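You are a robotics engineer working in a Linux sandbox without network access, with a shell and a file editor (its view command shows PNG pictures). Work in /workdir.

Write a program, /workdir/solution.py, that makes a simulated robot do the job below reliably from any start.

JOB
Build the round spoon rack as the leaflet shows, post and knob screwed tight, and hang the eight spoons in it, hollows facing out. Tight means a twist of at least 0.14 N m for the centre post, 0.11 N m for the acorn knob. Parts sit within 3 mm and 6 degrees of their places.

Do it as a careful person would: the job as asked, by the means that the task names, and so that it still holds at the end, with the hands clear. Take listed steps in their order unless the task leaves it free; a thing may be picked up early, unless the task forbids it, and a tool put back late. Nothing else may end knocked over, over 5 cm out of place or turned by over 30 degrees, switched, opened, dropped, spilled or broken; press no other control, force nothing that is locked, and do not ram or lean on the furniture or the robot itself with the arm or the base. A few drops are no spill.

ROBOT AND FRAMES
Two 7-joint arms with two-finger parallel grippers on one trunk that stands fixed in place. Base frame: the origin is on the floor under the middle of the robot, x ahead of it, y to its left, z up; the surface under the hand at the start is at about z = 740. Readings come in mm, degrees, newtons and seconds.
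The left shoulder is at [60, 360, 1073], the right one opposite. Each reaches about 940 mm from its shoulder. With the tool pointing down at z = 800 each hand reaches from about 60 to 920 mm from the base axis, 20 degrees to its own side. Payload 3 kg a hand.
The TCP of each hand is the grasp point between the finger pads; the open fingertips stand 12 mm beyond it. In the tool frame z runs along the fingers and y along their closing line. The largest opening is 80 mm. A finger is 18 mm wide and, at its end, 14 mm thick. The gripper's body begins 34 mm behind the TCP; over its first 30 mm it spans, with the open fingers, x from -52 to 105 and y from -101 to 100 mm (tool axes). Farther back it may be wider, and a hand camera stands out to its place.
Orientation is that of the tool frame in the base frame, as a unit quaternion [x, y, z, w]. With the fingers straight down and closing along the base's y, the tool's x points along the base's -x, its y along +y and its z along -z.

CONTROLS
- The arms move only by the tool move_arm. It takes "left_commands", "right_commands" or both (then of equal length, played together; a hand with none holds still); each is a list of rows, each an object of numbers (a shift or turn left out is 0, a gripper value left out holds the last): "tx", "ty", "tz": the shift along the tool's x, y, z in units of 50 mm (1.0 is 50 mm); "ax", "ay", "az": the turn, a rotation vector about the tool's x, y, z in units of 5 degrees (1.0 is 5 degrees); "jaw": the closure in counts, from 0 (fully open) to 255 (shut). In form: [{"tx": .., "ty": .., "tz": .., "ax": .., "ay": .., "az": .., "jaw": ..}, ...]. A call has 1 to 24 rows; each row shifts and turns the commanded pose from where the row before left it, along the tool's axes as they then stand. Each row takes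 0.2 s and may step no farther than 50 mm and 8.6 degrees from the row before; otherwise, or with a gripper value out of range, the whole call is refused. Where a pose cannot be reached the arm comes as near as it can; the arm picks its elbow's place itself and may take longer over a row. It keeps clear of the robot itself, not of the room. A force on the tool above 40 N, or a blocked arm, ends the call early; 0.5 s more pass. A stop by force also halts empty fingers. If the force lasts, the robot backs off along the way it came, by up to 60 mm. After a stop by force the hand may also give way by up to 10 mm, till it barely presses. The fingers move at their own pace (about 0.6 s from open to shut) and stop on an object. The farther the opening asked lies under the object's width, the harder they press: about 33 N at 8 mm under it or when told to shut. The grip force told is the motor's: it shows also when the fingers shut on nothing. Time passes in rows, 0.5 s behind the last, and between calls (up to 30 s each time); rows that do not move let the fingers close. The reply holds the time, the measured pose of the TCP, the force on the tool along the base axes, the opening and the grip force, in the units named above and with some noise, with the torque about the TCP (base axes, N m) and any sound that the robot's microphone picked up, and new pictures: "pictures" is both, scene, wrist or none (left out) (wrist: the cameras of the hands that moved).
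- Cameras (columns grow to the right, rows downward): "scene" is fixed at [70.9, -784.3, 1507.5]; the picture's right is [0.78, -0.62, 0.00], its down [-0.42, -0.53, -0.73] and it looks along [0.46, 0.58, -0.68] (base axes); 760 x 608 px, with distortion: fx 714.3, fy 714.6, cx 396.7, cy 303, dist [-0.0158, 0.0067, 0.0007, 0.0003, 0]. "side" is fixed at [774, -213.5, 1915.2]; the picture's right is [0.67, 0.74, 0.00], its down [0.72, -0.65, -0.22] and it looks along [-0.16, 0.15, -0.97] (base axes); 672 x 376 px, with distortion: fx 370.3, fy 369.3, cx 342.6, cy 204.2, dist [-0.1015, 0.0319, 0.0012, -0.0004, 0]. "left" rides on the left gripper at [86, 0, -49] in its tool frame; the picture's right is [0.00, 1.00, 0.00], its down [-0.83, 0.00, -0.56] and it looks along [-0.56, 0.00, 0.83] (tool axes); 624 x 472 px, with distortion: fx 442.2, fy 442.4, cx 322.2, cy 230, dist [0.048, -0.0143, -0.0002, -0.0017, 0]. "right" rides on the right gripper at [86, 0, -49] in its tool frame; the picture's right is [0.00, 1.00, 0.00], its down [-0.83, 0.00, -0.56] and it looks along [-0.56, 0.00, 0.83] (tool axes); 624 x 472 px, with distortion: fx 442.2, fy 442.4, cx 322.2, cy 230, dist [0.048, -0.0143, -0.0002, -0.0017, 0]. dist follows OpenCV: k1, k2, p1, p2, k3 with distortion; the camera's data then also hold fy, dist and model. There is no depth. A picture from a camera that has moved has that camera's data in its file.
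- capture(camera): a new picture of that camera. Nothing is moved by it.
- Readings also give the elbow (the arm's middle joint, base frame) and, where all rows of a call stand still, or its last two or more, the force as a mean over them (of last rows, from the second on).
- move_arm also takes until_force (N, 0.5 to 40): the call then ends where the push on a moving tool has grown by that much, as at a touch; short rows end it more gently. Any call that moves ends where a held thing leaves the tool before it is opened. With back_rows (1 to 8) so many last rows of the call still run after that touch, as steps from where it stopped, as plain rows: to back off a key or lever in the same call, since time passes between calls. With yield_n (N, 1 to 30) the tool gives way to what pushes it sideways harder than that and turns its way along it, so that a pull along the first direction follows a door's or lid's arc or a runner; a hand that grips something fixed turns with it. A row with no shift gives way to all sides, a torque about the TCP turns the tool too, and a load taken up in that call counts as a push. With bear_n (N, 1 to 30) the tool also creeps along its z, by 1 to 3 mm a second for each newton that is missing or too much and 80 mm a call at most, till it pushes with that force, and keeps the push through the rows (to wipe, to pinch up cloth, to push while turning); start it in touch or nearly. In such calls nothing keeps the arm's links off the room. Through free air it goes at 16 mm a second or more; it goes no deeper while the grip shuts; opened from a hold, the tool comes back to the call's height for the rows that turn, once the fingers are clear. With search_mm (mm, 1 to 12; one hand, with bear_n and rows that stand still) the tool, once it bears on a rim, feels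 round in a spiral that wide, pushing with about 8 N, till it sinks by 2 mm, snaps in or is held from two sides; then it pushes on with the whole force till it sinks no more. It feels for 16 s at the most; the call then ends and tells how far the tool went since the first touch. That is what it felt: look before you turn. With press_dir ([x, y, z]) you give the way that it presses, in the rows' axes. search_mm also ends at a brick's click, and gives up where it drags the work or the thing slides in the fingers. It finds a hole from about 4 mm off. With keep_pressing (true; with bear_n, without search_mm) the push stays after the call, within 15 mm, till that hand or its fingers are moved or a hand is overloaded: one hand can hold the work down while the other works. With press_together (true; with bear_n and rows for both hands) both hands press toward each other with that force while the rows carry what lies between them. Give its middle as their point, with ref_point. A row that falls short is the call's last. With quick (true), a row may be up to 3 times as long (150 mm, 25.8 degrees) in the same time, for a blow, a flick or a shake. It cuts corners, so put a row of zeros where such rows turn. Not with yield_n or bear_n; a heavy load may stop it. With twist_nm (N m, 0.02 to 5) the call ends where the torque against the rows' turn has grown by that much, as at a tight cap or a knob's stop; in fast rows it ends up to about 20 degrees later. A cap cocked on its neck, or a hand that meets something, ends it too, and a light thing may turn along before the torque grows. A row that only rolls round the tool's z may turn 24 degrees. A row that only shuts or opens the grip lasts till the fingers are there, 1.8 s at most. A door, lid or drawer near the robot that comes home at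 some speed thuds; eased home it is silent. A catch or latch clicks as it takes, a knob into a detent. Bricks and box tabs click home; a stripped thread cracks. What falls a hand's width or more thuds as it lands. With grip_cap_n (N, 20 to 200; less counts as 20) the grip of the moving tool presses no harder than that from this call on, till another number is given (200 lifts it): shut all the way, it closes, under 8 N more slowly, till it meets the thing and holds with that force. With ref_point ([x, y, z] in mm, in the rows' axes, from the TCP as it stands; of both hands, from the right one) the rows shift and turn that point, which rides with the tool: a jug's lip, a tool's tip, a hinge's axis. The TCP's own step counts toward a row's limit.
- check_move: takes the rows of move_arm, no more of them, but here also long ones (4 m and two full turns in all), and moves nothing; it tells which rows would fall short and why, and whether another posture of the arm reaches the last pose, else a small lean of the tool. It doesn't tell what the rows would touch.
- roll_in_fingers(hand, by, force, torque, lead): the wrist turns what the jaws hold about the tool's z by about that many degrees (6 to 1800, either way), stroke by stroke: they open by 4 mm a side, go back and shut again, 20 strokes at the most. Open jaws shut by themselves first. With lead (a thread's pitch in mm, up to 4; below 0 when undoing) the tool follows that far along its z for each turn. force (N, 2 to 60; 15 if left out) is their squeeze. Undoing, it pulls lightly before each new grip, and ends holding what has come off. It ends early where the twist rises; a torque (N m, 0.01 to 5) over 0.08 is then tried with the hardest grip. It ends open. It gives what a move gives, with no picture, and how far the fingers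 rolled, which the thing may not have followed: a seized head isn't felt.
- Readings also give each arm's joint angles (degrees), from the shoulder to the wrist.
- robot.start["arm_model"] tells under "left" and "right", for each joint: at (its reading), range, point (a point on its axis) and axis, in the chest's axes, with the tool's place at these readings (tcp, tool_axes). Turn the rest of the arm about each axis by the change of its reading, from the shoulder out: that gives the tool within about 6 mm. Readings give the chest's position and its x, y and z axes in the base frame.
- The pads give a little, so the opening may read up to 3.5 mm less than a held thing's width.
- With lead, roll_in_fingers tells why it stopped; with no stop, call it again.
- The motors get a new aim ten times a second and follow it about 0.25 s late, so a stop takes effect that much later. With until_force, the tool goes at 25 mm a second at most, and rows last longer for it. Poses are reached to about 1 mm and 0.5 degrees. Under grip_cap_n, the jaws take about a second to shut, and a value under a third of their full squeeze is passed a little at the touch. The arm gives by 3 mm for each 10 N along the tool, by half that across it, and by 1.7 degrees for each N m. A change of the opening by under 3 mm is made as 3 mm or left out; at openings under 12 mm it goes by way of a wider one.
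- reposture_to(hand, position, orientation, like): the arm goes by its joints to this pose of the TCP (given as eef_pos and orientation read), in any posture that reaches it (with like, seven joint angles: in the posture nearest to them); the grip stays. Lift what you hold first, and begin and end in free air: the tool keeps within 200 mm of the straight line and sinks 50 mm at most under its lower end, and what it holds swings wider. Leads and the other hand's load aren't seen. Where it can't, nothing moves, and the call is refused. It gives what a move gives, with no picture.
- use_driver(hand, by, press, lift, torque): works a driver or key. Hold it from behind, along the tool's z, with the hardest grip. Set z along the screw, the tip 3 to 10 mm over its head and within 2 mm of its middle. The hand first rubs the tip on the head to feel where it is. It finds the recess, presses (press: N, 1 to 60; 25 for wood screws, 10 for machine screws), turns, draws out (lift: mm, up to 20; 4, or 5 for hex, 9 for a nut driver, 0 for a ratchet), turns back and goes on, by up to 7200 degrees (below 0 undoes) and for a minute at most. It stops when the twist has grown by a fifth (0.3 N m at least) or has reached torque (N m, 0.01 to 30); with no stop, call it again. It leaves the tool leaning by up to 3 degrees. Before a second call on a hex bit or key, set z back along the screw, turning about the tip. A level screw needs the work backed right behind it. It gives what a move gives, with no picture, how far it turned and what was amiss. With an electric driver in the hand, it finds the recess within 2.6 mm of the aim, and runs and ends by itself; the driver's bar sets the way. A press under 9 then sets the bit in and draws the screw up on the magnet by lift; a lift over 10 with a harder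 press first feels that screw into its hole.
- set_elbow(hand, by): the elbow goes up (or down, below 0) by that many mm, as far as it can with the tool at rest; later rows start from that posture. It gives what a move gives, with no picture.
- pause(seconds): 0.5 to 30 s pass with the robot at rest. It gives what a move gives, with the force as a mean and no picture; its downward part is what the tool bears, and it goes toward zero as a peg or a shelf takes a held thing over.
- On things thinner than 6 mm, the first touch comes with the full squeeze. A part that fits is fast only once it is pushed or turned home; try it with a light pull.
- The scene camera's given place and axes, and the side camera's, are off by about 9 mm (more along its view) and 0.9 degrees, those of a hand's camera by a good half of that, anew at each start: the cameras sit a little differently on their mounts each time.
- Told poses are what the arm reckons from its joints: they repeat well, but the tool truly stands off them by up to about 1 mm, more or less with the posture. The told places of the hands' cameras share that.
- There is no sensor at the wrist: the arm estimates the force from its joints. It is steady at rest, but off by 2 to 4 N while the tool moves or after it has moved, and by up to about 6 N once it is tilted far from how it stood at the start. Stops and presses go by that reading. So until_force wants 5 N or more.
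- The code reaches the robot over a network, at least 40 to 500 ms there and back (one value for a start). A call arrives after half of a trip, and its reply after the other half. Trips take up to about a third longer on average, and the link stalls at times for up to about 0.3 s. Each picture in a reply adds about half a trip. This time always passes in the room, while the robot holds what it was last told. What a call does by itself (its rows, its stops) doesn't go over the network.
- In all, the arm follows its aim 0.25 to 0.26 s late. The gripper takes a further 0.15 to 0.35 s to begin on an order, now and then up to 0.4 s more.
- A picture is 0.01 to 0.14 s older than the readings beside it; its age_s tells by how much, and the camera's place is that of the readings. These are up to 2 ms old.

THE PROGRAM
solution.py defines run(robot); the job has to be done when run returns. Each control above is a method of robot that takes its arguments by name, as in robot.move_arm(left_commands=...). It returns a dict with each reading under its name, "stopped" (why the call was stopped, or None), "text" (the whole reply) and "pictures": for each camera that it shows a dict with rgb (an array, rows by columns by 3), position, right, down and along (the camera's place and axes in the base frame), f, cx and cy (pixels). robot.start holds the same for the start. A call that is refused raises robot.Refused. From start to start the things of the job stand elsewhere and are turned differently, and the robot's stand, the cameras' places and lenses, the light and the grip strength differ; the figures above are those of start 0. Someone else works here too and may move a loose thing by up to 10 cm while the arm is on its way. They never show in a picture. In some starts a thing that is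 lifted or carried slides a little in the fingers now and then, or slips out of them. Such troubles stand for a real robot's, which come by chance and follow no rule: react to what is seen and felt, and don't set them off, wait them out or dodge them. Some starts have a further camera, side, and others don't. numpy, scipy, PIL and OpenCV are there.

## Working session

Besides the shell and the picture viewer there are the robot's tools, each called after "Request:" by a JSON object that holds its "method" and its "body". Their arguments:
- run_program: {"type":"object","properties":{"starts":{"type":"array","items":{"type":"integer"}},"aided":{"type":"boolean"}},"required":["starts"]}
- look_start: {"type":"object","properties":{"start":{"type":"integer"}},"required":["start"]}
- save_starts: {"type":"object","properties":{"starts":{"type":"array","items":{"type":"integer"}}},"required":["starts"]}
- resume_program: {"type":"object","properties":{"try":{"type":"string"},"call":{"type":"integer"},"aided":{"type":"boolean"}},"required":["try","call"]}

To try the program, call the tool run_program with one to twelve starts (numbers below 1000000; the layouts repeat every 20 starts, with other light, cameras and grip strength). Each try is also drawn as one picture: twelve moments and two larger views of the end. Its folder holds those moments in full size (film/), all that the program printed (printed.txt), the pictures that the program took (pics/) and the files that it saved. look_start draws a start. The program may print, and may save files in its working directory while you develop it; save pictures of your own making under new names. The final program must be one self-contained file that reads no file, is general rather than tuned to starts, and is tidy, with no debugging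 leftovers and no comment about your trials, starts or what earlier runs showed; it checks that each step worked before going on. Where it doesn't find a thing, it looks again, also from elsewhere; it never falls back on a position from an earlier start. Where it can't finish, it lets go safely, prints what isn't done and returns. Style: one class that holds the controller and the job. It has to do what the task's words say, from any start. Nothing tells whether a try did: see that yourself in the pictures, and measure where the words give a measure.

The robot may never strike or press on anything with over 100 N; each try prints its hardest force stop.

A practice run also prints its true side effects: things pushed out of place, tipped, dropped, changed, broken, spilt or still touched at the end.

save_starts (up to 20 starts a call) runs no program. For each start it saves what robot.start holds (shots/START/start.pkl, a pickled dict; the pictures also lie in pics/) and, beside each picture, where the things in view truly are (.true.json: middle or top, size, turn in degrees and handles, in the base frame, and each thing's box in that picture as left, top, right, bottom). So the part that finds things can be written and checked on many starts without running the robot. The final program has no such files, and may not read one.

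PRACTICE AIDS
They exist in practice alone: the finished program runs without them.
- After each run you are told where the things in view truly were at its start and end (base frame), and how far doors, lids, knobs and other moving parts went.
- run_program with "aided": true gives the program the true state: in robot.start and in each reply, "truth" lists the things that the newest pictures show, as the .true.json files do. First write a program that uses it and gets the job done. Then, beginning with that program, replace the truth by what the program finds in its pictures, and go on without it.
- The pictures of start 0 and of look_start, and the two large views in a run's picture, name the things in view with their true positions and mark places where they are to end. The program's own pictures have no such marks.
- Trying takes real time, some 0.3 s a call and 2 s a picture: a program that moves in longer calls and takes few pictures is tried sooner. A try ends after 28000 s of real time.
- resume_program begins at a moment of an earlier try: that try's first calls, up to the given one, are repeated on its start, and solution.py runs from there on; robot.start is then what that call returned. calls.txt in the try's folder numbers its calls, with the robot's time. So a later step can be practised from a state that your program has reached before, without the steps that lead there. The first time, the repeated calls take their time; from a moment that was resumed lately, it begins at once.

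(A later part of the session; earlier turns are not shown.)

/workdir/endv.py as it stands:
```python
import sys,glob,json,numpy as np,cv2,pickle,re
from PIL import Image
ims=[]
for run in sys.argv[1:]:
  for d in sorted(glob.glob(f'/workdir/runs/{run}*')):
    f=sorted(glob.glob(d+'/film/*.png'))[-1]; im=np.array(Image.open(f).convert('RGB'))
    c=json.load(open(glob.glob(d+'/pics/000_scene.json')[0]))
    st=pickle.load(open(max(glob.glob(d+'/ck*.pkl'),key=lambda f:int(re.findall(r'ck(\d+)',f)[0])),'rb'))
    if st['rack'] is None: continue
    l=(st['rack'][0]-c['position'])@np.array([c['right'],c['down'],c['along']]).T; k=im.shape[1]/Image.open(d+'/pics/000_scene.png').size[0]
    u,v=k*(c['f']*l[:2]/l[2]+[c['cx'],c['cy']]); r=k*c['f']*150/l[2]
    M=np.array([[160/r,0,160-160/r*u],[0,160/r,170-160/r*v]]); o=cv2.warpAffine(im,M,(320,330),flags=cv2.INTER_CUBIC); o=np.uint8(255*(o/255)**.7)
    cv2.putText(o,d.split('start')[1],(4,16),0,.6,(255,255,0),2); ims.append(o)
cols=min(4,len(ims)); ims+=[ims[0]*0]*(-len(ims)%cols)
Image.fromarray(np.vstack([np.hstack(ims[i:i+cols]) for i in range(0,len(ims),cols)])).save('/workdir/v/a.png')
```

Request:
{"method": "run_program", "body": {"starts": [158,159,160,161,162,163,164,165,173,175,177,169]}}

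```text
start 158: the program ran to its end; ended at 1616 s after 1016 calls; force stops 0; side effects: none; picture: runs/053_start158/film.png
truly, at the start (base frame, mm): spoon rack foot middle [619.0, 73.0, 819.0], turned 42.0 degrees; large spoon wheel middle [618.0, -170.0, 753.0], turned -90.0 degrees; small crown wheel middle [465.0, -444.0, 751.0], turned 55.0 degrees; boxwood spindle middle [416.0, -69.0, 784.0], turned -89.0 degrees; boxwood spindle middle [417.0, -111.0, 784.0], turned -89.0 degrees; boxwood spindle middle [417.0, -153.0, 784.0], turned -89.0 degrees; boxwood spindle middle [418.0, -195.0, 784.0], turned -89.0 degrees; boxwood spindle middle [460.0, -68.0, 784.0], turned -89.0 degrees; boxwood spindle middle [461.0, -110.0, 784.0], turned -89.0 degrees; boxwood spindle middle [461.0, -152.0, 784.0], turned -89.0 degrees; boxwood spindle middle [462.0, -194.0, 784.0], turned -89.0 degrees; boxwood spoon middle [445.0, 416.0, 756.0], turned -96.0 degrees; boxwood spoon middle [439.0, 358.0, 756.0], turned -96.0 degrees; boxwood spoon middle [432.0, 301.0, 756.0], turned -96.0 degrees; boxwood spoon middle [426.0, 243.0, 756.0], turned -96.0 degrees; boxwood spoon middle [644.0, 390.0, 756.0], turned -93.0 degrees
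truly, at the end (base frame, mm): spoon rack foot middle [622.0, 75.0, 819.0], turned 13.0 degrees; large spoon wheel middle [623.0, 75.0, 878.0], turned -82.0 degrees; small crown wheel middle [623.0, 76.0, 944.0], turned 143.0 degrees; boxwood spindle middle [671.0, 63.0, 905.0], turned 56.0 degrees; boxwood spindle middle [648.0, 33.0, 905.0], turned 53.0 degrees; boxwood spindle middle [610.0, 27.0, 905.0], turned -35.0 degrees; boxwood spindle middle [579.0, 50.0, 905.0], turned -51.0 degrees; boxwood spindle middle [574.0, 88.0, 905.0], turned -171.0 degrees; boxwood spindle middle [597.0, 119.0, 905.0], turned 177.0 degrees; boxwood spindle middle [635.0, 124.0, 905.0], turned 146.0 degrees; boxwood spindle middle [666.0, 101.0, 905.0], turned 143.0 degrees; boxwood spoon middle [634.0, -4.0, 863.0], turned 8.0 degrees; boxwood spoon middle [671.0, 140.0, 863.0], turned 143.0 degrees; boxwood spoon middle [544.0, 65.0, 863.0], turned -82.0 degrees; boxwood spoon middle [559.0, 124.0, 863.0], turned -127.0 degrees; boxwood spoon middle [702.0, 87.0, 863.0], turned 98.0 degrees
The rack is built and its eight spoons hang in it.

start 159: the program ran to its end; ended at 1689 s after 1002 calls; force stops 0; side effects: none; picture: runs/053_start159/film.png
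truly, at the start (base frame, mm): spoon rack foot middle [666.0, -71.0, 819.0], turned -77.0 degrees; large spoon wheel middle [637.0, -291.0, 753.0], turned -94.0 degrees; small crown wheel middle [691.0, -545.0, 751.0], turned -131.0 degrees; boxwood spindle middle [432.0, -213.0, 784.0], turned -87.0 degrees; boxwood spindle middle [434.0, -255.0, 784.0], turned -87.0 degrees; boxwood spindle middle [436.0, -297.0, 784.0], turned -87.0 degrees; boxwood spindle middle [438.0, -339.0, 784.0], turned -87.0 degrees; boxwood spindle middle [476.0, -211.0, 784.0], turned -87.0 degrees; boxwood spindle middle [478.0, -253.0, 784.0], turned -87.0 degrees; boxwood spindle middle [480.0, -295.0, 784.0], turned -87.0 degrees; boxwood spindle middle [482.0, -337.0, 784.0], turned -87.0 degrees; boxwood spoon middle [507.0, 322.0, 756.0], turned -94.0 degrees; boxwood spoon middle [503.0, 264.0, 756.0], turned -94.0 degrees; boxwood spoon middle [499.0, 206.0, 756.0], turned -94.0 degrees; boxwood spoon middle [494.0, 148.0, 756.0], turned -94.0 degrees; boxwood spoon middle [689.0, 315.0, 756.0], turned -82.0 degrees
truly, at the end (base frame, mm): spoon rack foot middle [667.0, -70.0, 819.0], turned -109.0 degrees; large spoon wheel middle [668.0, -70.0, 878.0], turned -82.0 degrees; small crown wheel middle [667.0, -70.0, 944.0], turned -37.0 degrees; boxwood spindle middle [711.0, -44.0, 905.0], turned 105.0 degrees; boxwood spindle middle [716.0, -82.0, 905.0], turned 59.0 degrees; boxwood spindle middle [655.0, -118.0, 905.0], turned 8.0 degrees; boxwood spindle middle [693.0, -113.0, 905.0], turned 55.0 degrees; boxwood spindle middle [625.0, -95.0, 905.0], turned -19.0 degrees; boxwood spindle middle [619.0, -57.0, 905.0], turned -78.0 degrees; boxwood spindle middle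 [642.0, -27.0, 905.0], turned 163.0 degrees; boxwood spindle middle [680.0, -21.0, 905.0], turned -170.0 degrees; boxwood spoon middle [588.0, -81.0, 863.0], turned -82.0 degrees; boxwood spoon middle [732.0, -118.0, 863.0], turned 54.0 degrees; boxwood spoon middle [716.0, -5.0, 863.0], turned 144.0 degrees; boxwood spoon middle [656.0, 10.0, 863.0], turned -171.0 degrees; boxwood spoon middle [620.0, -135.0, 863.0], turned -37.0 degrees
The rack is built and its eight spoons hang in it.

start 160: the program ran to its end; ended at 1722 s after 1049 calls; force stops 0; side effects: none; picture: runs/053_start160/film.png
truly, at the start (base frame, mm): spoon rack foot middle [692.0, -95.0, 819.0], turned 74.0 degrees; large spoon wheel middle [703.0, -312.0, 753.0], turned -96.0 degrees; small crown wheel middle [563.0, -565.0, 751.0], turned 16.0 degrees; boxwood spindle middle [498.0, -211.0, 784.0], turned -99.0 degrees; boxwood spindle middle [491.0, -252.0, 784.0], turned -99.0 degrees; boxwood spindle middle [484.0, -294.0, 784.0], turned -99.0 degrees; boxwood spindle middle [478.0, -335.0, 784.0], turned -99.0 degrees; boxwood spindle middle [541.0, -218.0, 784.0], turned -99.0 degrees; boxwood spindle middle [535.0, -259.0, 784.0], turned -99.0 degrees; boxwood spindle middle [528.0, -301.0, 784.0], turned -99.0 degrees; boxwood spindle middle [521.0, -342.0, 784.0], turned -99.0 degrees; boxwood spoon middle [529.0, 280.0, 756.0], turned -81.0 degrees; boxwood spoon middle [538.0, 222.0, 756.0], turned -81.0 degrees; boxwood spoon middle [547.0, 165.0, 756.0], turned -81.0 degrees; boxwood spoon middle [555.0, 108.0, 756.0], turned -81.0 degrees; boxwood spoon middle [853.0, 296.0, 756.0], turned -127.0 degrees
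truly, at the end (base frame, mm): spoon rack foot middle [697.0, -87.0, 819.0], turned 54.0 degrees; large spoon wheel middle [697.0, -86.0, 878.0], turned -125.0 degrees; small crown wheel middle [697.0, -86.0, 944.0], turned 100.0 degrees; boxwood spindle middle [655.0, -113.0, 905.0], turned -33.0 degrees; boxwood spindle middle [686.0, -135.0, 905.0], turned -3.0 degrees; boxwood spindle middle [724.0, -129.0, 905.0], turned 45.0 degrees; boxwood spindle middle [746.0, -97.0, 905.0], turned 46.0 degrees; boxwood spindle middle [740.0, -59.0, 905.0], turned 91.0 degrees; boxwood spindle middle [708.0, -37.0, 905.0], turned 138.0 degrees; boxwood spindle middle [671.0, -44.0, 905.0], turned 166.0 degrees; boxwood spindle middle [648.0, -75.0, 905.0], turned -92.0 degrees; boxwood spoon middle [763.0, -132.0, 863.0], turned 55.0 degrees; boxwood spoon middle [776.0, -73.0, 863.0], turned 100.0 degrees; boxwood spoon middle [684.0, -7.0, 863.0], turned -170.0 degrees; boxwood spoon middle [632.0, -40.0, 863.0], turned -125.0 degrees; boxwood spoon middle [619.0, -100.0, 863.0], turned -80.0 degrees
The rack is built and its eight spoons hang in it.

start 161: the program ran to its end; ended at 1980 s after 1165 calls; force stops 0; side effects: none; picture: runs/053_start161/film.png
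truly, at the start (base frame, mm): spoon rack foot middle [470.0, -24.0, 819.0], turned -86.0 degrees; large spoon wheel middle [524.0, -319.0, 753.0], turned 176.0 degrees; small crown wheel middle [364.0, -527.0, 751.0], turned 109.0 degrees; boxwood spindle middle [301.0, -222.0, 784.0], turned -93.0 degrees; boxwood spindle middle [299.0, -264.0, 784.0], turned -93.0 degrees; boxwood spindle middle [297.0, -306.0, 784.0], turned -93.0 degrees; boxwood spindle middle [295.0, -348.0, 784.0], turned -93.0 degrees; boxwood spindle middle [345.0, -224.0, 784.0], turned -93.0 degrees; boxwood spindle middle [343.0, -266.0, 784.0], turned -93.0 degrees; boxwood spindle middle [341.0, -308.0, 784.0], turned -93.0 degrees; boxwood spindle middle [339.0, -350.0, 784.0], turned -93.0 degrees; boxwood spoon middle [360.0, 290.0, 756.0], turned -88.0 degrees; boxwood spoon middle [361.0, 232.0, 756.0], turned -88.0 degrees; boxwood spoon middle [363.0, 175.0, 756.0], turned -88.0 degrees; boxwood spoon middle [365.0, 117.0, 756.0], turned -88.0 degrees; boxwood spoon middle [565.0, 310.0, 756.0], turned -96.0 degrees
truly, at the end (base frame, mm): spoon rack foot middle [471.0, -16.0, 819.0], turned -141.0 degrees; large spoon wheel middle [471.0, -16.0, 878.0], turned 158.0 degrees; small crown wheel middle [471.0, -16.0, 944.0], turned 158.0 degrees; boxwood spindle middle [436.0, -52.0, 905.0], turned 48.0 degrees; boxwood spindle middle [472.0, -66.0, 905.0], turned -134.0 degrees; boxwood spindle middle [506.0, -51.0, 905.0], turned -86.0 degrees; boxwood spindle middle [521.0, -16.0, 905.0], turned -34.0 degrees; boxwood spindle middle [506.0, 20.0, 905.0], turned 71.0 degrees; boxwood spindle middle [470.0, 34.0, 905.0], turned 128.0 degrees; boxwood spindle middle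 [435.0, 19.0, 905.0], turned 79.0 degrees; boxwood spindle middle [421.0, -17.0, 905.0], turned 108.0 degrees; boxwood spoon middle [441.0, -90.0, 863.0], turned -21.0 degrees; boxwood spoon middle [545.0, -46.0, 863.0], turned 69.0 degrees; boxwood spoon middle [501.0, 58.0, 863.0], turned 158.0 degrees; boxwood spoon middle [397.0, 14.0, 863.0], turned -112.0 degrees; boxwood spoon middle [396.0, -48.0, 863.0], turned -66.0 degrees
The rack is built and its eight spoons hang in it.

start 162: the program ran to its end; ended at 1653 s after 1092 calls; force stops 0; side effects: none; picture: runs/053_start162/film.png
truly, at the start (base frame, mm): spoon rack foot middle [483.0, -96.0, 819.0], turned 69.0 degrees; large spoon wheel middle [519.0, -311.0, 753.0], turned -90.0 degrees; small crown wheel middle [459.0, -504.0, 751.0], turned -105.0 degrees; boxwood spindle middle [320.0, -229.0, 784.0], turned -81.0 degrees; boxwood spindle middle [327.0, -271.0, 784.0], turned -81.0 degrees; boxwood spindle middle [333.0, -312.0, 784.0], turned -81.0 degrees; boxwood spindle middle [340.0, -354.0, 784.0], turned -81.0 degrees; boxwood spindle middle [364.0, -222.0, 784.0], turned -81.0 degrees; boxwood spindle middle [370.0, -264.0, 784.0], turned -81.0 degrees; boxwood spindle middle [377.0, -305.0, 784.0], turned -81.0 degrees; boxwood spindle middle [383.0, -347.0, 784.0], turned -81.0 degrees; boxwood spoon middle [367.0, 342.0, 756.0], turned -102.0 degrees; boxwood spoon middle [355.0, 285.0, 756.0], turned -102.0 degrees; boxwood spoon middle [343.0, 228.0, 756.0], turned -102.0 degrees; boxwood spoon middle [331.0, 171.0, 756.0], turned -102.0 degrees; boxwood spoon middle [584.0, 327.0, 756.0], turned -88.0 degrees
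truly, at the end (base frame, mm): spoon rack foot middle [480.0, -93.0, 819.0], turned 56.0 degrees; large spoon wheel middle [480.0, -94.0, 878.0], turned -74.0 degrees; small crown wheel middle [480.0, -94.0, 944.0], turned -29.0 degrees; boxwood spindle middle [530.0, -99.0, 905.0], turned -51.0 degrees; boxwood spindle middle [511.0, -133.0, 905.0], turned 141.0 degrees; boxwood spindle middle [474.0, -144.0, 905.0], turned 94.0 degrees; boxwood spindle middle [441.0, -125.0, 905.0], turned -140.0 degrees; boxwood spindle middle [430.0, -89.0, 905.0], turned -66.0 degrees; boxwood spindle middle [448.0, -55.0, 905.0], turned 161.0 degrees; boxwood spindle middle [485.0, -44.0, 905.0], turned 121.0 degrees; boxwood spindle middle [519.0, -63.0, 905.0], turned -152.0 degrees; boxwood spoon middle [403.0, -116.0, 863.0], turned -73.0 degrees; boxwood spoon middle [502.0, -171.0, 863.0], turned 17.0 degrees; boxwood spoon middle [557.0, -71.0, 863.0], turned 104.0 degrees; boxwood spoon middle [458.0, -17.0, 863.0], turned -164.0 degrees; boxwood spoon middle [441.0, -164.0, 863.0], turned -29.0 degrees
Trouble: the post is not where it was.
The rack is built and its eight spoons hang in it.

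start 163: the program ran to its end; ended at 1794 s after 1086 calls; force stops 0; side effects: none; picture: runs/053_start163/film.png
truly, at the start (base frame, mm): spoon rack foot middle [657.0, -112.0, 819.0], turned 20.0 degrees; large spoon wheel middle [734.0, -339.0, 753.0], turned -89.0 degrees; small crown wheel middle [499.0, -542.0, 751.0], turned -122.0 degrees; boxwood spindle middle [453.0, -224.0, 784.0], turned -101.0 degrees; boxwood spindle middle [446.0, -265.0, 784.0], turned -101.0 degrees; boxwood spindle middle [438.0, -307.0, 784.0], turned -101.0 degrees; boxwood spindle middle [430.0, -348.0, 784.0], turned -101.0 degrees; boxwood spindle middle [497.0, -232.0, 784.0], turned -101.0 degrees; boxwood spindle middle [489.0, -273.0, 784.0], turned -101.0 degrees; boxwood spindle middle [481.0, -315.0, 784.0], turned -101.0 degrees; boxwood spindle middle [473.0, -356.0, 784.0], turned -101.0 degrees; boxwood spoon middle [489.0, 322.0, 756.0], turned -81.0 degrees; boxwood spoon middle [498.0, 265.0, 756.0], turned -81.0 degrees; boxwood spoon middle [507.0, 207.0, 756.0], turned -81.0 degrees; boxwood spoon middle [516.0, 150.0, 756.0], turned -81.0 degrees; boxwood spoon middle [705.0, 276.0, 756.0], turned -94.0 degrees
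truly, at the end (base frame, mm): spoon rack foot middle [653.0, -113.0, 819.0], turned -1.0 degrees; large spoon wheel middle [654.0, -112.0, 878.0], turned -75.0 degrees; small crown wheel middle [654.0, -112.0, 944.0], turned -30.0 degrees; boxwood spindle middle [604.0, -106.0, 905.0], turned -87.0 degrees; boxwood spindle middle [614.0, -142.0, 905.0], turned -75.0 degrees; boxwood spoon middle [675.0, -190.0, 863.0], turned 14.0 degrees; boxwood spoon middle [723.0, -153.0, 863.0], turned 60.0 degrees; boxwood spoon middle [732.0, -92.0, 863.0], turned 104.0 degrees; boxwood spoon middle [585.0, -72.0, 863.0], turned -122.0 degrees; boxwood spoon middle [613.0, -181.0, 863.0], turned -31.0 degrees; boxwood spoon middle [694.0, -43.0, 863.0], turned 149.0 degrees; boxwood spoon middle [634.0, -35.0, 863.0], turned -165.0 degrees; boxwood spoon middle [577.0, -132.0, 863.0], turned -76.0 degrees
Trouble: the spindle slipped out of the right hand.
The rack is built and its eight spoons hang in it.

start 164: the program ran to its end; ended at 1930 s after 1071 calls; force stops 0; side effects: none; picture: runs/053_start164/film.png
truly, at the start (base frame, mm): spoon rack foot middle [597.0, -12.0, 819.0], turned 65.0 degrees; large spoon wheel middle [636.0, -330.0, 753.0], turned -89.0 degrees; small crown wheel middle [434.0, -450.0, 751.0], turned -78.0 degrees; boxwood spindle middle [401.0, -143.0, 784.0], turned -102.0 degrees; boxwood spindle middle [393.0, -184.0, 784.0], turned -102.0 degrees; boxwood spindle middle [384.0, -225.0, 784.0], turned -102.0 degrees; boxwood spindle middle [376.0, -266.0, 784.0], turned -102.0 degrees; boxwood spindle middle [444.0, -152.0, 784.0], turned -102.0 degrees; boxwood spindle middle [436.0, -193.0, 784.0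], turned -102.0 degrees; boxwood spindle middle [428.0, -234.0, 784.0], turned -102.0 degrees; boxwood spindle middle [419.0, -275.0, 784.0], turned -102.0 degrees; boxwood spoon middle [443.0, 309.0, 756.0], turned -90.0 degrees; boxwood spoon middle [443.0, 251.0, 756.0], turned -90.0 degrees; boxwood spoon middle [443.0, 193.0, 756.0], turned -90.0 degrees; boxwood spoon middle [443.0, 135.0, 756.0], turned -90.0 degrees; boxwood spoon middle [660.0, 299.0, 756.0], turned -89.0 degrees
truly, at the end (base frame, mm): spoon rack foot middle [587.0, -12.0, 819.0], turned 54.0 degrees; large spoon wheel middle [587.0, -13.0, 878.0], turned -73.0 degrees; small crown wheel middle [587.0, -12.0, 944.0], turned 62.0 degrees; boxwood spindle middle [549.0, -45.0, 905.0], turned -45.0 degrees; boxwood spindle middle [582.0, -62.0, 905.0], turned 5.0 degrees; boxwood spindle middle [619.0, -51.0, 905.0], turned 47.0 degrees; boxwood spindle middle [637.0, -17.0, 905.0], turned 78.0 degrees; boxwood spindle middle [626.0, 20.0, 905.0], turned 94.0 degrees; boxwood spindle middle [592.0, 37.0, 905.0], turned 142.0 degrees; boxwood spindle middle [555.0, 26.0, 905.0], turned -176.0 degrees; boxwood spindle middle [537.0, -8.0, 905.0], turned -176.0 degrees; boxwood spoon middle [611.0, -89.0, 863.0], turned 17.0 degrees; boxwood spoon middle [658.0, -49.0, 863.0], turned 62.0 degrees; boxwood spoon middle [564.0, 64.0, 863.0], turned -163.0 degrees; boxwood spoon middle [517.0, 24.0, 863.0], turned -118.0 degrees; boxwood spoon middle [664.0, 12.0, 863.0], turned 107.0 degrees
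The rack is built and its eight spoons hang in it.

start 165: the program ran to its end; ended at 1792 s after 1055 calls; force stops 1, the hardest at 40 N; side effects: none; picture: runs/053_start165/film.png
truly, at the start (base frame, mm): spoon rack foot middle [580.0, -60.0, 819.0], turned -173.0 degrees; large spoon wheel middle [613.0, -296.0, 753.0], turned 87.0 degrees; small crown wheel middle [418.0, -485.0, 751.0], turned -79.0 degrees; boxwood spindle middle [418.0, -191.0, 784.0], turned -92.0 degrees; boxwood spindle middle [417.0, -233.0, 784.0], turned -92.0 degrees; boxwood spindle middle [415.0, -275.0, 784.0], turned -92.0 degrees; boxwood spindle middle [414.0, -317.0, 784.0], turned -92.0 degrees; boxwood spindle middle [462.0, -193.0, 784.0], turned -92.0 degrees; boxwood spindle middle [461.0, -235.0, 784.0], turned -92.0 degrees; boxwood spindle middle [459.0, -277.0, 784.0], turned -92.0 degrees; boxwood spindle middle [458.0, -319.0, 784.0], turned -92.0 degrees; boxwood spoon middle [461.0, 232.0, 756.0], turned -91.0 degrees; boxwood spoon middle [460.0, 174.0, 756.0], turned -91.0 degrees; boxwood spoon middle [459.0, 116.0, 756.0], turned -91.0 degrees; boxwood spoon middle [457.0, 58.0, 756.0], turned -91.0 degrees; boxwood spoon middle [646.0, 302.0, 756.0], turned -90.0 degrees
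truly, at the end (base frame, mm): spoon rack foot middle [584.0, -61.0, 819.0], turned 172.0 degrees; large spoon wheel middle [584.0, -61.0, 878.0], turned 104.0 degrees; small crown wheel middle [584.0, -61.0, 944.0], turned 13.0 degrees; boxwood spindle middle [576.0, -110.0, 905.0], turned -33.0 degrees; boxwood spindle middle [614.0, -101.0, 905.0], turned 55.0 degrees; boxwood spindle middle [634.0, -69.0, 905.0], turned 59.0 degrees; boxwood spindle middle [555.0, -20.0, 905.0], turned 167.0 degrees; boxwood spindle middle [544.0, -90.0, 905.0], turned -64.0 degrees; boxwood spindle middle [592.0, -12.0, 905.0], turned -170.0 degrees; boxwood spindle middle [535.0, -53.0, 905.0], turned -168.0 degrees; boxwood spoon middle [662.0, -42.0, 863.0], turned 103.0 degrees; boxwood spoon middle [566.0, 17.0, 863.0], turned -166.0 degrees; boxwood spoon middle [507.0, -79.0, 863.0], turned -76.0 degrees; boxwood spoon middle [603.0, -139.0, 863.0], turned 13.0 degrees; boxwood spoon middle [653.0, -103.0, 863.0], turned 59.0 degrees; boxwood spoon middle [626.0, 8.0, 863.0], turned 149.0 degrees
The rack is built and its eight spoons hang in it.

start 173: the program ran to its end; ended at 1907 s after 1020 calls; force stops 0; side effects: none; picture: runs/053_start173/film.png
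truly, at the start (base frame, mm): spoon rack foot middle [591.0, 3.0, 819.0], turned -61.0 degrees; large spoon wheel middle [642.0, -222.0, 753.0], turned -98.0 degrees; small crown wheel middle [551.0, -446.0, 751.0], turned -169.0 degrees; boxwood spindle middle [411.0, -111.0, 784.0], turned -99.0 degrees; boxwood spindle middle [404.0, -153.0, 784.0], turned -99.0 degrees; boxwood spindle middle [398.0, -194.0, 784.0], turned -99.0 degrees; boxwood spindle middle [391.0, -236.0, 784.0], turned -99.0 degrees; boxwood spindle middle [454.0, -118.0, 784.0], turned -99.0 degrees; boxwood spindle middle [448.0, -160.0, 784.0], turned -99.0 degrees; boxwood spindle middle [441.0, -201.0, 784.0], turned -99.0 degrees; boxwood spindle middle [435.0, -243.0, 784.0], turned -99.0 degrees; boxwood spoon middle [459.0, 439.0, 756.0], turned -89.0 degrees; boxwood spoon middle [460.0, 382.0, 756.0], turned -89.0 degrees; boxwood spoon middle [461.0, 324.0, 756.0], turned -89.0 degrees; boxwood spoon middle [462.0, 266.0, 756.0], turned -89.0 degrees; boxwood spoon middle [646.0, 403.0, 756.0], turned -91.0 degrees
truly, at the end (base frame, mm): spoon rack foot middle [592.0, 4.0, 819.0], turned -54.0 degrees; large spoon wheel middle [593.0, 4.0, 878.0], turned -95.0 degrees; small crown wheel middle [593.0, 4.0, 944.0], turned -50.0 degrees; boxwood spindle middle [570.0, -40.0, 905.0], turned -16.0 degrees; boxwood spindle middle [608.0, -44.0, 905.0], turned 29.0 degrees; boxwood spindle middle [637.0, -19.0, 905.0], turned 30.0 degrees; boxwood spindle middle [641.0, 19.0, 905.0], turned 76.0 degrees; boxwood spindle middle [616.0, 48.0, 905.0], turned 122.0 degrees; boxwood spindle middle [578.0, 52.0, 905.0], turned 166.0 degrees; boxwood spindle middle [548.0, 27.0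, 905.0], turned 166.0 degrees; boxwood spindle middle [545.0, -11.0, 905.0], turned -62.0 degrees; boxwood spoon middle [513.0, 11.0, 863.0], turned -95.0 degrees; boxwood spoon middle [585.0, -76.0, 863.0], turned -5.0 degrees; boxwood spoon middle [654.0, 55.0, 863.0], turned 128.0 degrees; boxwood spoon middle [600.0, 84.0, 863.0], turned 175.0 degrees; boxwood spoon middle [532.0, -48.0, 863.0], turned -50.0 degrees
The rack is built and its eight spoons hang in it.

start 175: the program ran to its end; ended at 1902 s after 1110 calls; force stops 0; side effects: none; picture: runs/053_start175/film.png
truly, at the start (base frame, mm): spoon rack foot middle [595.0, -178.0, 819.0], turned -171.0 degrees; large spoon wheel middle [613.0, -400.0, 753.0], turned -92.0 degrees; small crown wheel middle [548.0, -601.0, 751.0], turned -156.0 degrees; boxwood spindle middle [422.0, -283.0, 784.0], turned -100.0 degrees; boxwood spindle middle [414.0, -324.0, 784.0], turned -100.0 degrees; boxwood spindle middle [406.0, -365.0, 784.0], turned -100.0 degrees; boxwood spindle middle [399.0, -407.0, 784.0], turned -100.0 degrees; boxwood spindle middle [465.0, -291.0, 784.0], turned -100.0 degrees; boxwood spindle middle [457.0, -332.0, 784.0], turned -100.0 degrees; boxwood spindle middle [450.0, -373.0, 784.0], turned -100.0 degrees; boxwood spindle middle [442.0, -415.0, 784.0], turned -100.0 degrees; boxwood spoon middle [442.0, 244.0, 756.0], turned -86.0 degrees; boxwood spoon middle [447.0, 186.0, 756.0], turned -86.0 degrees; boxwood spoon middle [451.0, 128.0, 756.0], turned -86.0 degrees; boxwood spoon middle [455.0, 70.0, 756.0], turned -86.0 degrees; boxwood spoon middle [701.0, 246.0, 756.0], turned -112.0 degrees
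truly, at the end (base frame, mm): spoon rack foot middle [592.0, -177.0, 819.0], turned 170.0 degrees; large spoon wheel middle [592.0, -176.0, 878.0], turned -66.0 degrees; small crown wheel middle [592.0, -176.0, 944.0], turned -22.0 degrees; boxwood spindle middle [593.0, -226.0, 905.0], turned -50.0 degrees; boxwood spindle middle [628.0, -211.0, 905.0], turned 61.0 degrees; boxwood spindle middle [642.0, -175.0, 905.0], turned 61.0 degrees; boxwood spindle middle [542.0, -177.0, 905.0], turned -130.0 degrees; boxwood spindle middle [557.0, -212.0, 905.0], turned -30.0 degrees; boxwood spoon middle [562.0, -251.0, 863.0], turned -20.0 degrees; boxwood spoon middle [666.0, -206.0, 863.0], turned 69.0 degrees; boxwood spoon middle [621.0, -101.0, 863.0], turned 159.0 degrees; boxwood spoon middle [517.0, -148.0, 863.0], turned -111.0 degrees; boxwood spoon middle [519.0, -209.0, 863.0], turned -66.0 degrees; boxwood spoon middle [624.0, -250.0, 863.0], turned 23.0 degrees; boxwood spoon middle [665.0, -144.0, 863.0], turned 114.0 degrees; boxwood spoon middle [560.0, -103.0, 863.0], turned -158.0 degrees
Trouble: the crown does not go down over the spindles.
The rack is built and its eight spoons hang in it.

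start 177: the program ran to its end; ended at 2214 s after 1254 calls; force stops 0; side effects: none; picture: runs/053_start177/film.png
truly, at the start (base frame, mm): spoon rack foot middle [488.0, -76.0, 819.0], turned -55.0 degrees; large spoon wheel middle [508.0, -294.0, 753.0], turned -89.0 degrees; small crown wheel middle [390.0, -575.0, 751.0], turned 147.0 degrees; boxwood spindle middle [281.0, -176.0, 784.0], turned -94.0 degrees; boxwood spindle middle [278.0, -217.0, 784.0], turned -94.0 degrees; boxwood spindle middle [275.0, -259.0, 784.0], turned -94.0 degrees; boxwood spindle middle [272.0, -301.0, 784.0], turned -94.0 degrees; boxwood spindle middle [325.0, -179.0, 784.0], turned -94.0 degrees; boxwood spindle middle [322.0, -221.0, 784.0], turned -94.0 degrees; boxwood spindle middle [319.0, -263.0, 784.0], turned -94.0 degrees; boxwood spindle middle [315.0, -305.0, 784.0], turned -94.0 degrees; boxwood spoon middle [327.0, 311.0, 756.0], turned -86.0 degrees; boxwood spoon middle [331.0, 253.0, 756.0], turned -86.0 degrees; boxwood spoon middle [335.0, 195.0, 756.0], turned -86.0 degrees; boxwood spoon middle [339.0, 137.0, 756.0], turned -86.0 degrees; boxwood spoon middle [528.0, 262.0, 756.0], turned -91.0 degrees
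truly, at the end (base frame, mm): spoon rack foot middle [489.0, -78.0, 819.0], turned -69.0 degrees; large spoon wheel middle [490.0, -78.0, 878.0], turned -73.0 degrees; small crown wheel middle [489.0, -78.0, 944.0], turned -118.0 degrees; boxwood spindle middle [440.0, -73.0, 905.0], turned 119.0 degrees; boxwood spindle middle [451.0, -110.0, 905.0], turned 161.0 degrees; boxwood spindle middle [485.0, -128.0, 905.0], turned 86.0 degrees; boxwood spindle middle [522.0, -116.0, 905.0], turned -120.0 degrees; boxwood spindle middle [528.0, -46.0, 905.0], turned 152.0 degrees; boxwood spindle middle [494.0, -28.0, 905.0], turned 105.0 degrees; boxwood spindle middle [458.0, -40.0, 905.0], turned 74.0 degrees; boxwood spindle middle [539.0, -83.0, 905.0], turned -58.0 degrees; boxwood spoon middle [413.0, -102.0, 863.0], turned -73.0 degrees; boxwood spoon middle [514.0, -154.0, 863.0], turned 16.0 degrees; boxwood spoon middle [566.0, -54.0, 863.0], turned 107.0 degrees; boxwood spoon middle [465.0, -2.0, 863.0], turned -163.0 degrees; boxwood spoon middle [452.0, -149.0, 863.0], turned -27.0 degrees
Trouble: the spoon is not where it was.
Trouble: the left hand met something on its way down.
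Trouble: the left hand met something on its way down.
Trouble: the left hand met something on its way down.
The rack is built and its eight spoons hang in it.

start 169: the program ran to its end; ended at 1958 s after 1145 calls; force stops 0; side effects: none; picture: runs/053_start169/film.png
truly, at the start (base frame, mm): spoon rack foot middle [565.0, -206.0, 819.0], turned -170.0 degrees; large spoon wheel middle [570.0, -456.0, 753.0], turned -85.0 degrees; small crown wheel middle [380.0, -566.0, 751.0], turned -86.0 degrees; boxwood spindle middle [352.0, -329.0, 784.0], turned -80.0 degrees; boxwood spindle middle [359.0, -371.0, 784.0], turned -80.0 degrees; boxwood spindle middle [367.0, -412.0, 784.0], turned -80.0 degrees; boxwood spindle middle [374.0, -453.0, 784.0], turned -80.0 degrees; boxwood spindle middle [395.0, -322.0, 784.0], turned -80.0 degrees; boxwood spindle middle [403.0, -363.0, 784.0], turned -80.0 degrees; boxwood spindle middle [410.0, -404.0, 784.0], turned -80.0 degrees; boxwood spindle middle [417.0, -446.0, 784.0], turned -80.0 degrees; boxwood spoon middle [413.0, 228.0, 756.0], turned -96.0 degrees; boxwood spoon middle [407.0, 170.0, 756.0], turned -96.0 degrees; boxwood spoon middle [401.0, 112.0, 756.0], turned -96.0 degrees; boxwood spoon middle [394.0, 55.0, 756.0], turned -96.0 degrees; boxwood spoon middle [618.0, 180.0, 756.0], turned -97.0 degrees
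truly, at the end (base frame, mm): spoon rack foot middle [575.0, -205.0, 819.0], turned -173.0 degrees; large spoon wheel middle [575.0, -205.0, 878.0], turned -68.0 degrees; small crown wheel middle [575.0, -205.0, 944.0], turned -24.0 degrees; boxwood spindle middle [625.0, -206.0, 905.0], turned -46.0 degrees; boxwood spindle middle [610.0, -241.0, 905.0], turned 126.0 degrees; boxwood spindle middle [574.0, -255.0, 905.0], turned -9.0 degrees; boxwood spindle middle [539.0, -240.0, 905.0], turned -57.0 degrees; boxwood spindle middle [525.0, -204.0, 905.0], turned -61.0 degrees; boxwood spindle middle [540.0, -169.0, 905.0], turned -124.0 degrees; boxwood spindle middle [575.0, -155.0, 905.0], turned 134.0 degrees; boxwood spindle middle [611.0, -170.0, 905.0], turned 168.0 degrees; boxwood spoon middle [500.0, -235.0, 863.0], turned -69.0 degrees; boxwood spoon middle [649.0, -237.0, 863.0], turned 67.0 degrees; boxwood spoon middle [502.0, -173.0, 863.0], turned -113.0 degrees; boxwood spoon middle [604.0, -280.0, 863.0], turned 23.0 degrees; boxwood spoon middle [543.0, -279.0, 863.0], turned -24.0 degrees
Trouble: the post slipped out of the left hand.
Trouble: the crown slipped out of the right hand.
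Trouble: the left hand met something on its way down.
Trouble: the left hand met something on its way down.
The rack is built and its eight spoons hang in it.
```

```bash
cd /workdir && python3 endv.py 053 && grep -E '^ *[0-9]+ +! ' runs/053_start177/log.txt runs/053_start169/log.txt runs/053_start175/log.txt; wc -l src/*
```

```text
runs/053_start177/log.txt:  45        ! grasp OutOfReach the left hand finds no way to [275. -77. 758.]
runs/053_start177/log.txt: 786      ! grasp OutOfReach the left hand finds no way to [514.  89. 760.]
runs/053_start177/log.txt: 826      ! grasp OutOfReach the left hand finds no way to [514.  89. 760.]
runs/053_start177/log.txt: 833      ! grasp Trouble the spoon is not where it was
runs/053_start177/log.txt: 833     ! pick Trouble the spoon is not where it was
runs/053_start177/log.txt: 833    ! fetch Trouble the spoon is not where it was
runs/053_start177/log.txt: 833   ! hang_spoon Trouble the spoon is not where it was
runs/053_start177/log.txt: 843      ! grasp OutOfReach the left hand finds no way to [520.  87. 760.]
runs/053_start177/log.txt: 882      ! grasp OutOfReach the left hand finds no way to [520.  87. 760.]
runs/053_start177/log.txt: 921      ! grasp OutOfReach the left hand finds no way to [520.  87. 760.]
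runs/053_start177/log.txt: 998      ! grasp OutOfReach the left hand finds no way to [520.  87. 760.]
runs/053_start177/log.txt:1038      ! grasp OutOfReach the left hand finds no way to [520.  87. 760.]
runs/053_start177/log.txt:1077      ! grasp OutOfReach the left hand finds no way to [520.  87. 760.]
runs/053_start177/log.txt:1117      ! grasp OutOfReach the left hand finds no way to [520.  87. 760.]
runs/053_start177/log.txt:1118       ! grasp OutOfReach the left hand finds no way to [520.  87. 760.]
runs/053_start177/log.txt:1119       ! grasp OutOfReach the right hand finds no way to [520.  87. 760.]
runs/053_start177/log.txt:1127        ! home_in Trouble the left hand met something on its way down
runs/053_start177/log.txt:1127       ! grasp Trouble the left hand met something on its way down
runs/053_start177/log.txt:1127      ! bring_near Trouble the left hand met something on its way down
runs/053_start177/log.txt:1127     ! draw_out Trouble the left hand met something on its way down
runs/053_start177/log.txt:1127    ! fetch Trouble the left hand met something on its way down
runs/053_start177/log.txt:1127   ! hang_spoon Trouble the left hand met something on its way down
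runs/053_start177/log.txt:1139      ! grasp OutOfReach the left hand finds no way to [518.  90. 760.]
runs/053_start177/log.txt:1140       ! grasp OutOfReach the left hand finds no way to [518.  90. 760.]
runs/053_start177/log.txt:1141       ! grasp OutOfReach the right hand finds no way to [518.  90. 760.]
runs/053_start177/log.txt:1149        ! home_in Trouble the left hand met something on its way down
runs/053_start177/log.txt:1149       ! grasp Trouble the left hand met something on its way down
runs/053_start177/log.txt:1149      ! bring_near Trouble the left hand met something on its way down
runs/053_start177/log.txt:1149     ! draw_out Trouble the left hand met something on its way down
runs/053_start177/log.txt:1149    ! fetch Trouble the left hand met something on its way down
runs/053_start177/log.txt:1149   ! hang_spoon Trouble the left hand met something on its way down
runs/053_start177/log.txt:1161      ! grasp OutOfReach the left hand finds no way to [519.  91. 760.]
runs/053_start177/log.txt:1162       ! grasp OutOfReach the left hand finds no way to [519.  91. 760.]
runs/053_start177/log.txt:1163       ! grasp OutOfReach the right hand finds no way to [519.  91. 760.]
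runs/053_start177/log.txt:1164       ! grasp OutOfReach the left hand finds no way to [464.  90. 760.]
runs/053_start177/log.txt:1165       ! grasp OutOfReach the right hand finds no way to [464.  90. 760.]
runs/053_start177/log.txt:1172        ! home_in Trouble the left hand met something on its way down
runs/053_start177/log.txt:1172       ! grasp Trouble the left hand met something on its way down
runs/053_start177/log.txt:1172      ! bring_near Trouble the left hand met something on its way down
runs/053_start177/log.txt:1172     ! draw_out Trouble the left hand met something on its way down
runs/053_start177/log.txt:1172    ! fetch Trouble the left hand met something on its way down
runs/053_start177/log.txt:1172   ! hang_spoon Trouble the left hand met something on its way down
runs/053_start169/log.txt:  91         ! present Trouble the post slipped out of the left hand
runs/053_start169/log.txt:  91        ! meet Trouble the post slipped out of the left hand
runs/053_start169/log.txt:  91       ! hand_over Trouble the post slipped out of the left hand
runs/053_start169/log.txt:  91      ! fetch Trouble the post slipped out of the left hand
runs/053_start169/log.txt:  91     ! upend Trouble the post slipped out of the left hand
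runs/053_start169/log.txt:  91    ! make_room Trouble the post slipped out of the left hand
runs/053_start169/log.txt:  91   ! mount_wheel Trouble the post slipped out of the left hand
runs/053_start169/log.txt: 540      ! grasp Trouble the crown slipped out of the right hand
runs/053_start169/log.txt: 540     ! pick Trouble the crown slipped out of the right hand
runs/053_start169/log.txt: 540    ! fetch Trouble the crown slipped out of the right hand
runs/053_start169/log.txt: 540   ! mount_crown Trouble the crown slipped out of the right hand
runs/053_start169/log.txt: 812       ! home_in Trouble the left hand met something on its way down
runs/053_start169/log.txt: 812      ! grasp Trouble the left hand met something on its way down
runs/053_start169/log.txt: 812     ! pick Trouble the left hand met something on its way down
runs/053_start169/log.txt: 812    ! fetch Trouble the left hand met something on its way down
runs/053_start169/log.txt: 812   ! hang_spoon Trouble the left hand met something on its way down
runs/053_start169/log.txt: 829       ! home_in Trouble the left hand met something on its way down
runs/053_start169/log.txt: 829      ! grasp Trouble the left hand met something on its way down
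runs/053_start169/log.txt: 829     ! pick Trouble the left hand met something on its way down
runs/053_start169/log.txt: 829    ! fetch Trouble the left hand met something on its way down
runs/053_start169/log.txt: 829   ! hang_spoon Trouble the left hand met something on its way down
runs/053_start169/log.txt: 837      ! grasp OutOfReach the spoon cannot be gripped there
runs/053_start169/log.txt: 876      ! grasp OutOfReach the spoon cannot be gripped there
runs/053_start169/log.txt: 913      ! grasp OutOfReach the spoon cannot be gripped there
runs/053_start169/log.txt: 997      ! grasp OutOfReach the spoon cannot be gripped there
runs/053_start169/log.txt:1036      ! grasp OutOfReach the spoon cannot be gripped there
runs/053_start169/log.txt:1075      ! grasp OutOfReach the spoon cannot be gripped there
runs/053_start169/log.txt:1075       ! grasp OutOfReach the spoon cannot be gripped there
runs/053_start169/log.txt:1075       ! grasp OutOfReach the spoon cannot be gripped there
runs/053_start175/log.txt:  47        ! grasp OutOfReach the left hand finds no way to [609. -48. 758.]
runs/053_start175/log.txt: 515   ! mount_crown Trouble the crown does not go down over the spindles
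    30 src/00_head.py
   155 src/10_geom.py
   131 src/15_parts.py
   402 src/20_vision.py
   264 src/30_motion.py
   234 src/40_look.py
   320 src/50_hands.py
   409 src/60_job.py
     8 src/x1.py
    27 src/x2.py
     2 src/x3.py
    19 src/x4.py
    34 src/x5.py
     4 src/x6.py
     3 src/x7.py
     6 src/x8.py
    23 src/x_common.py
    96 src/x_dev.py
    17 src/x_survey.py
     4 src/z_run.py
  2188 total
```

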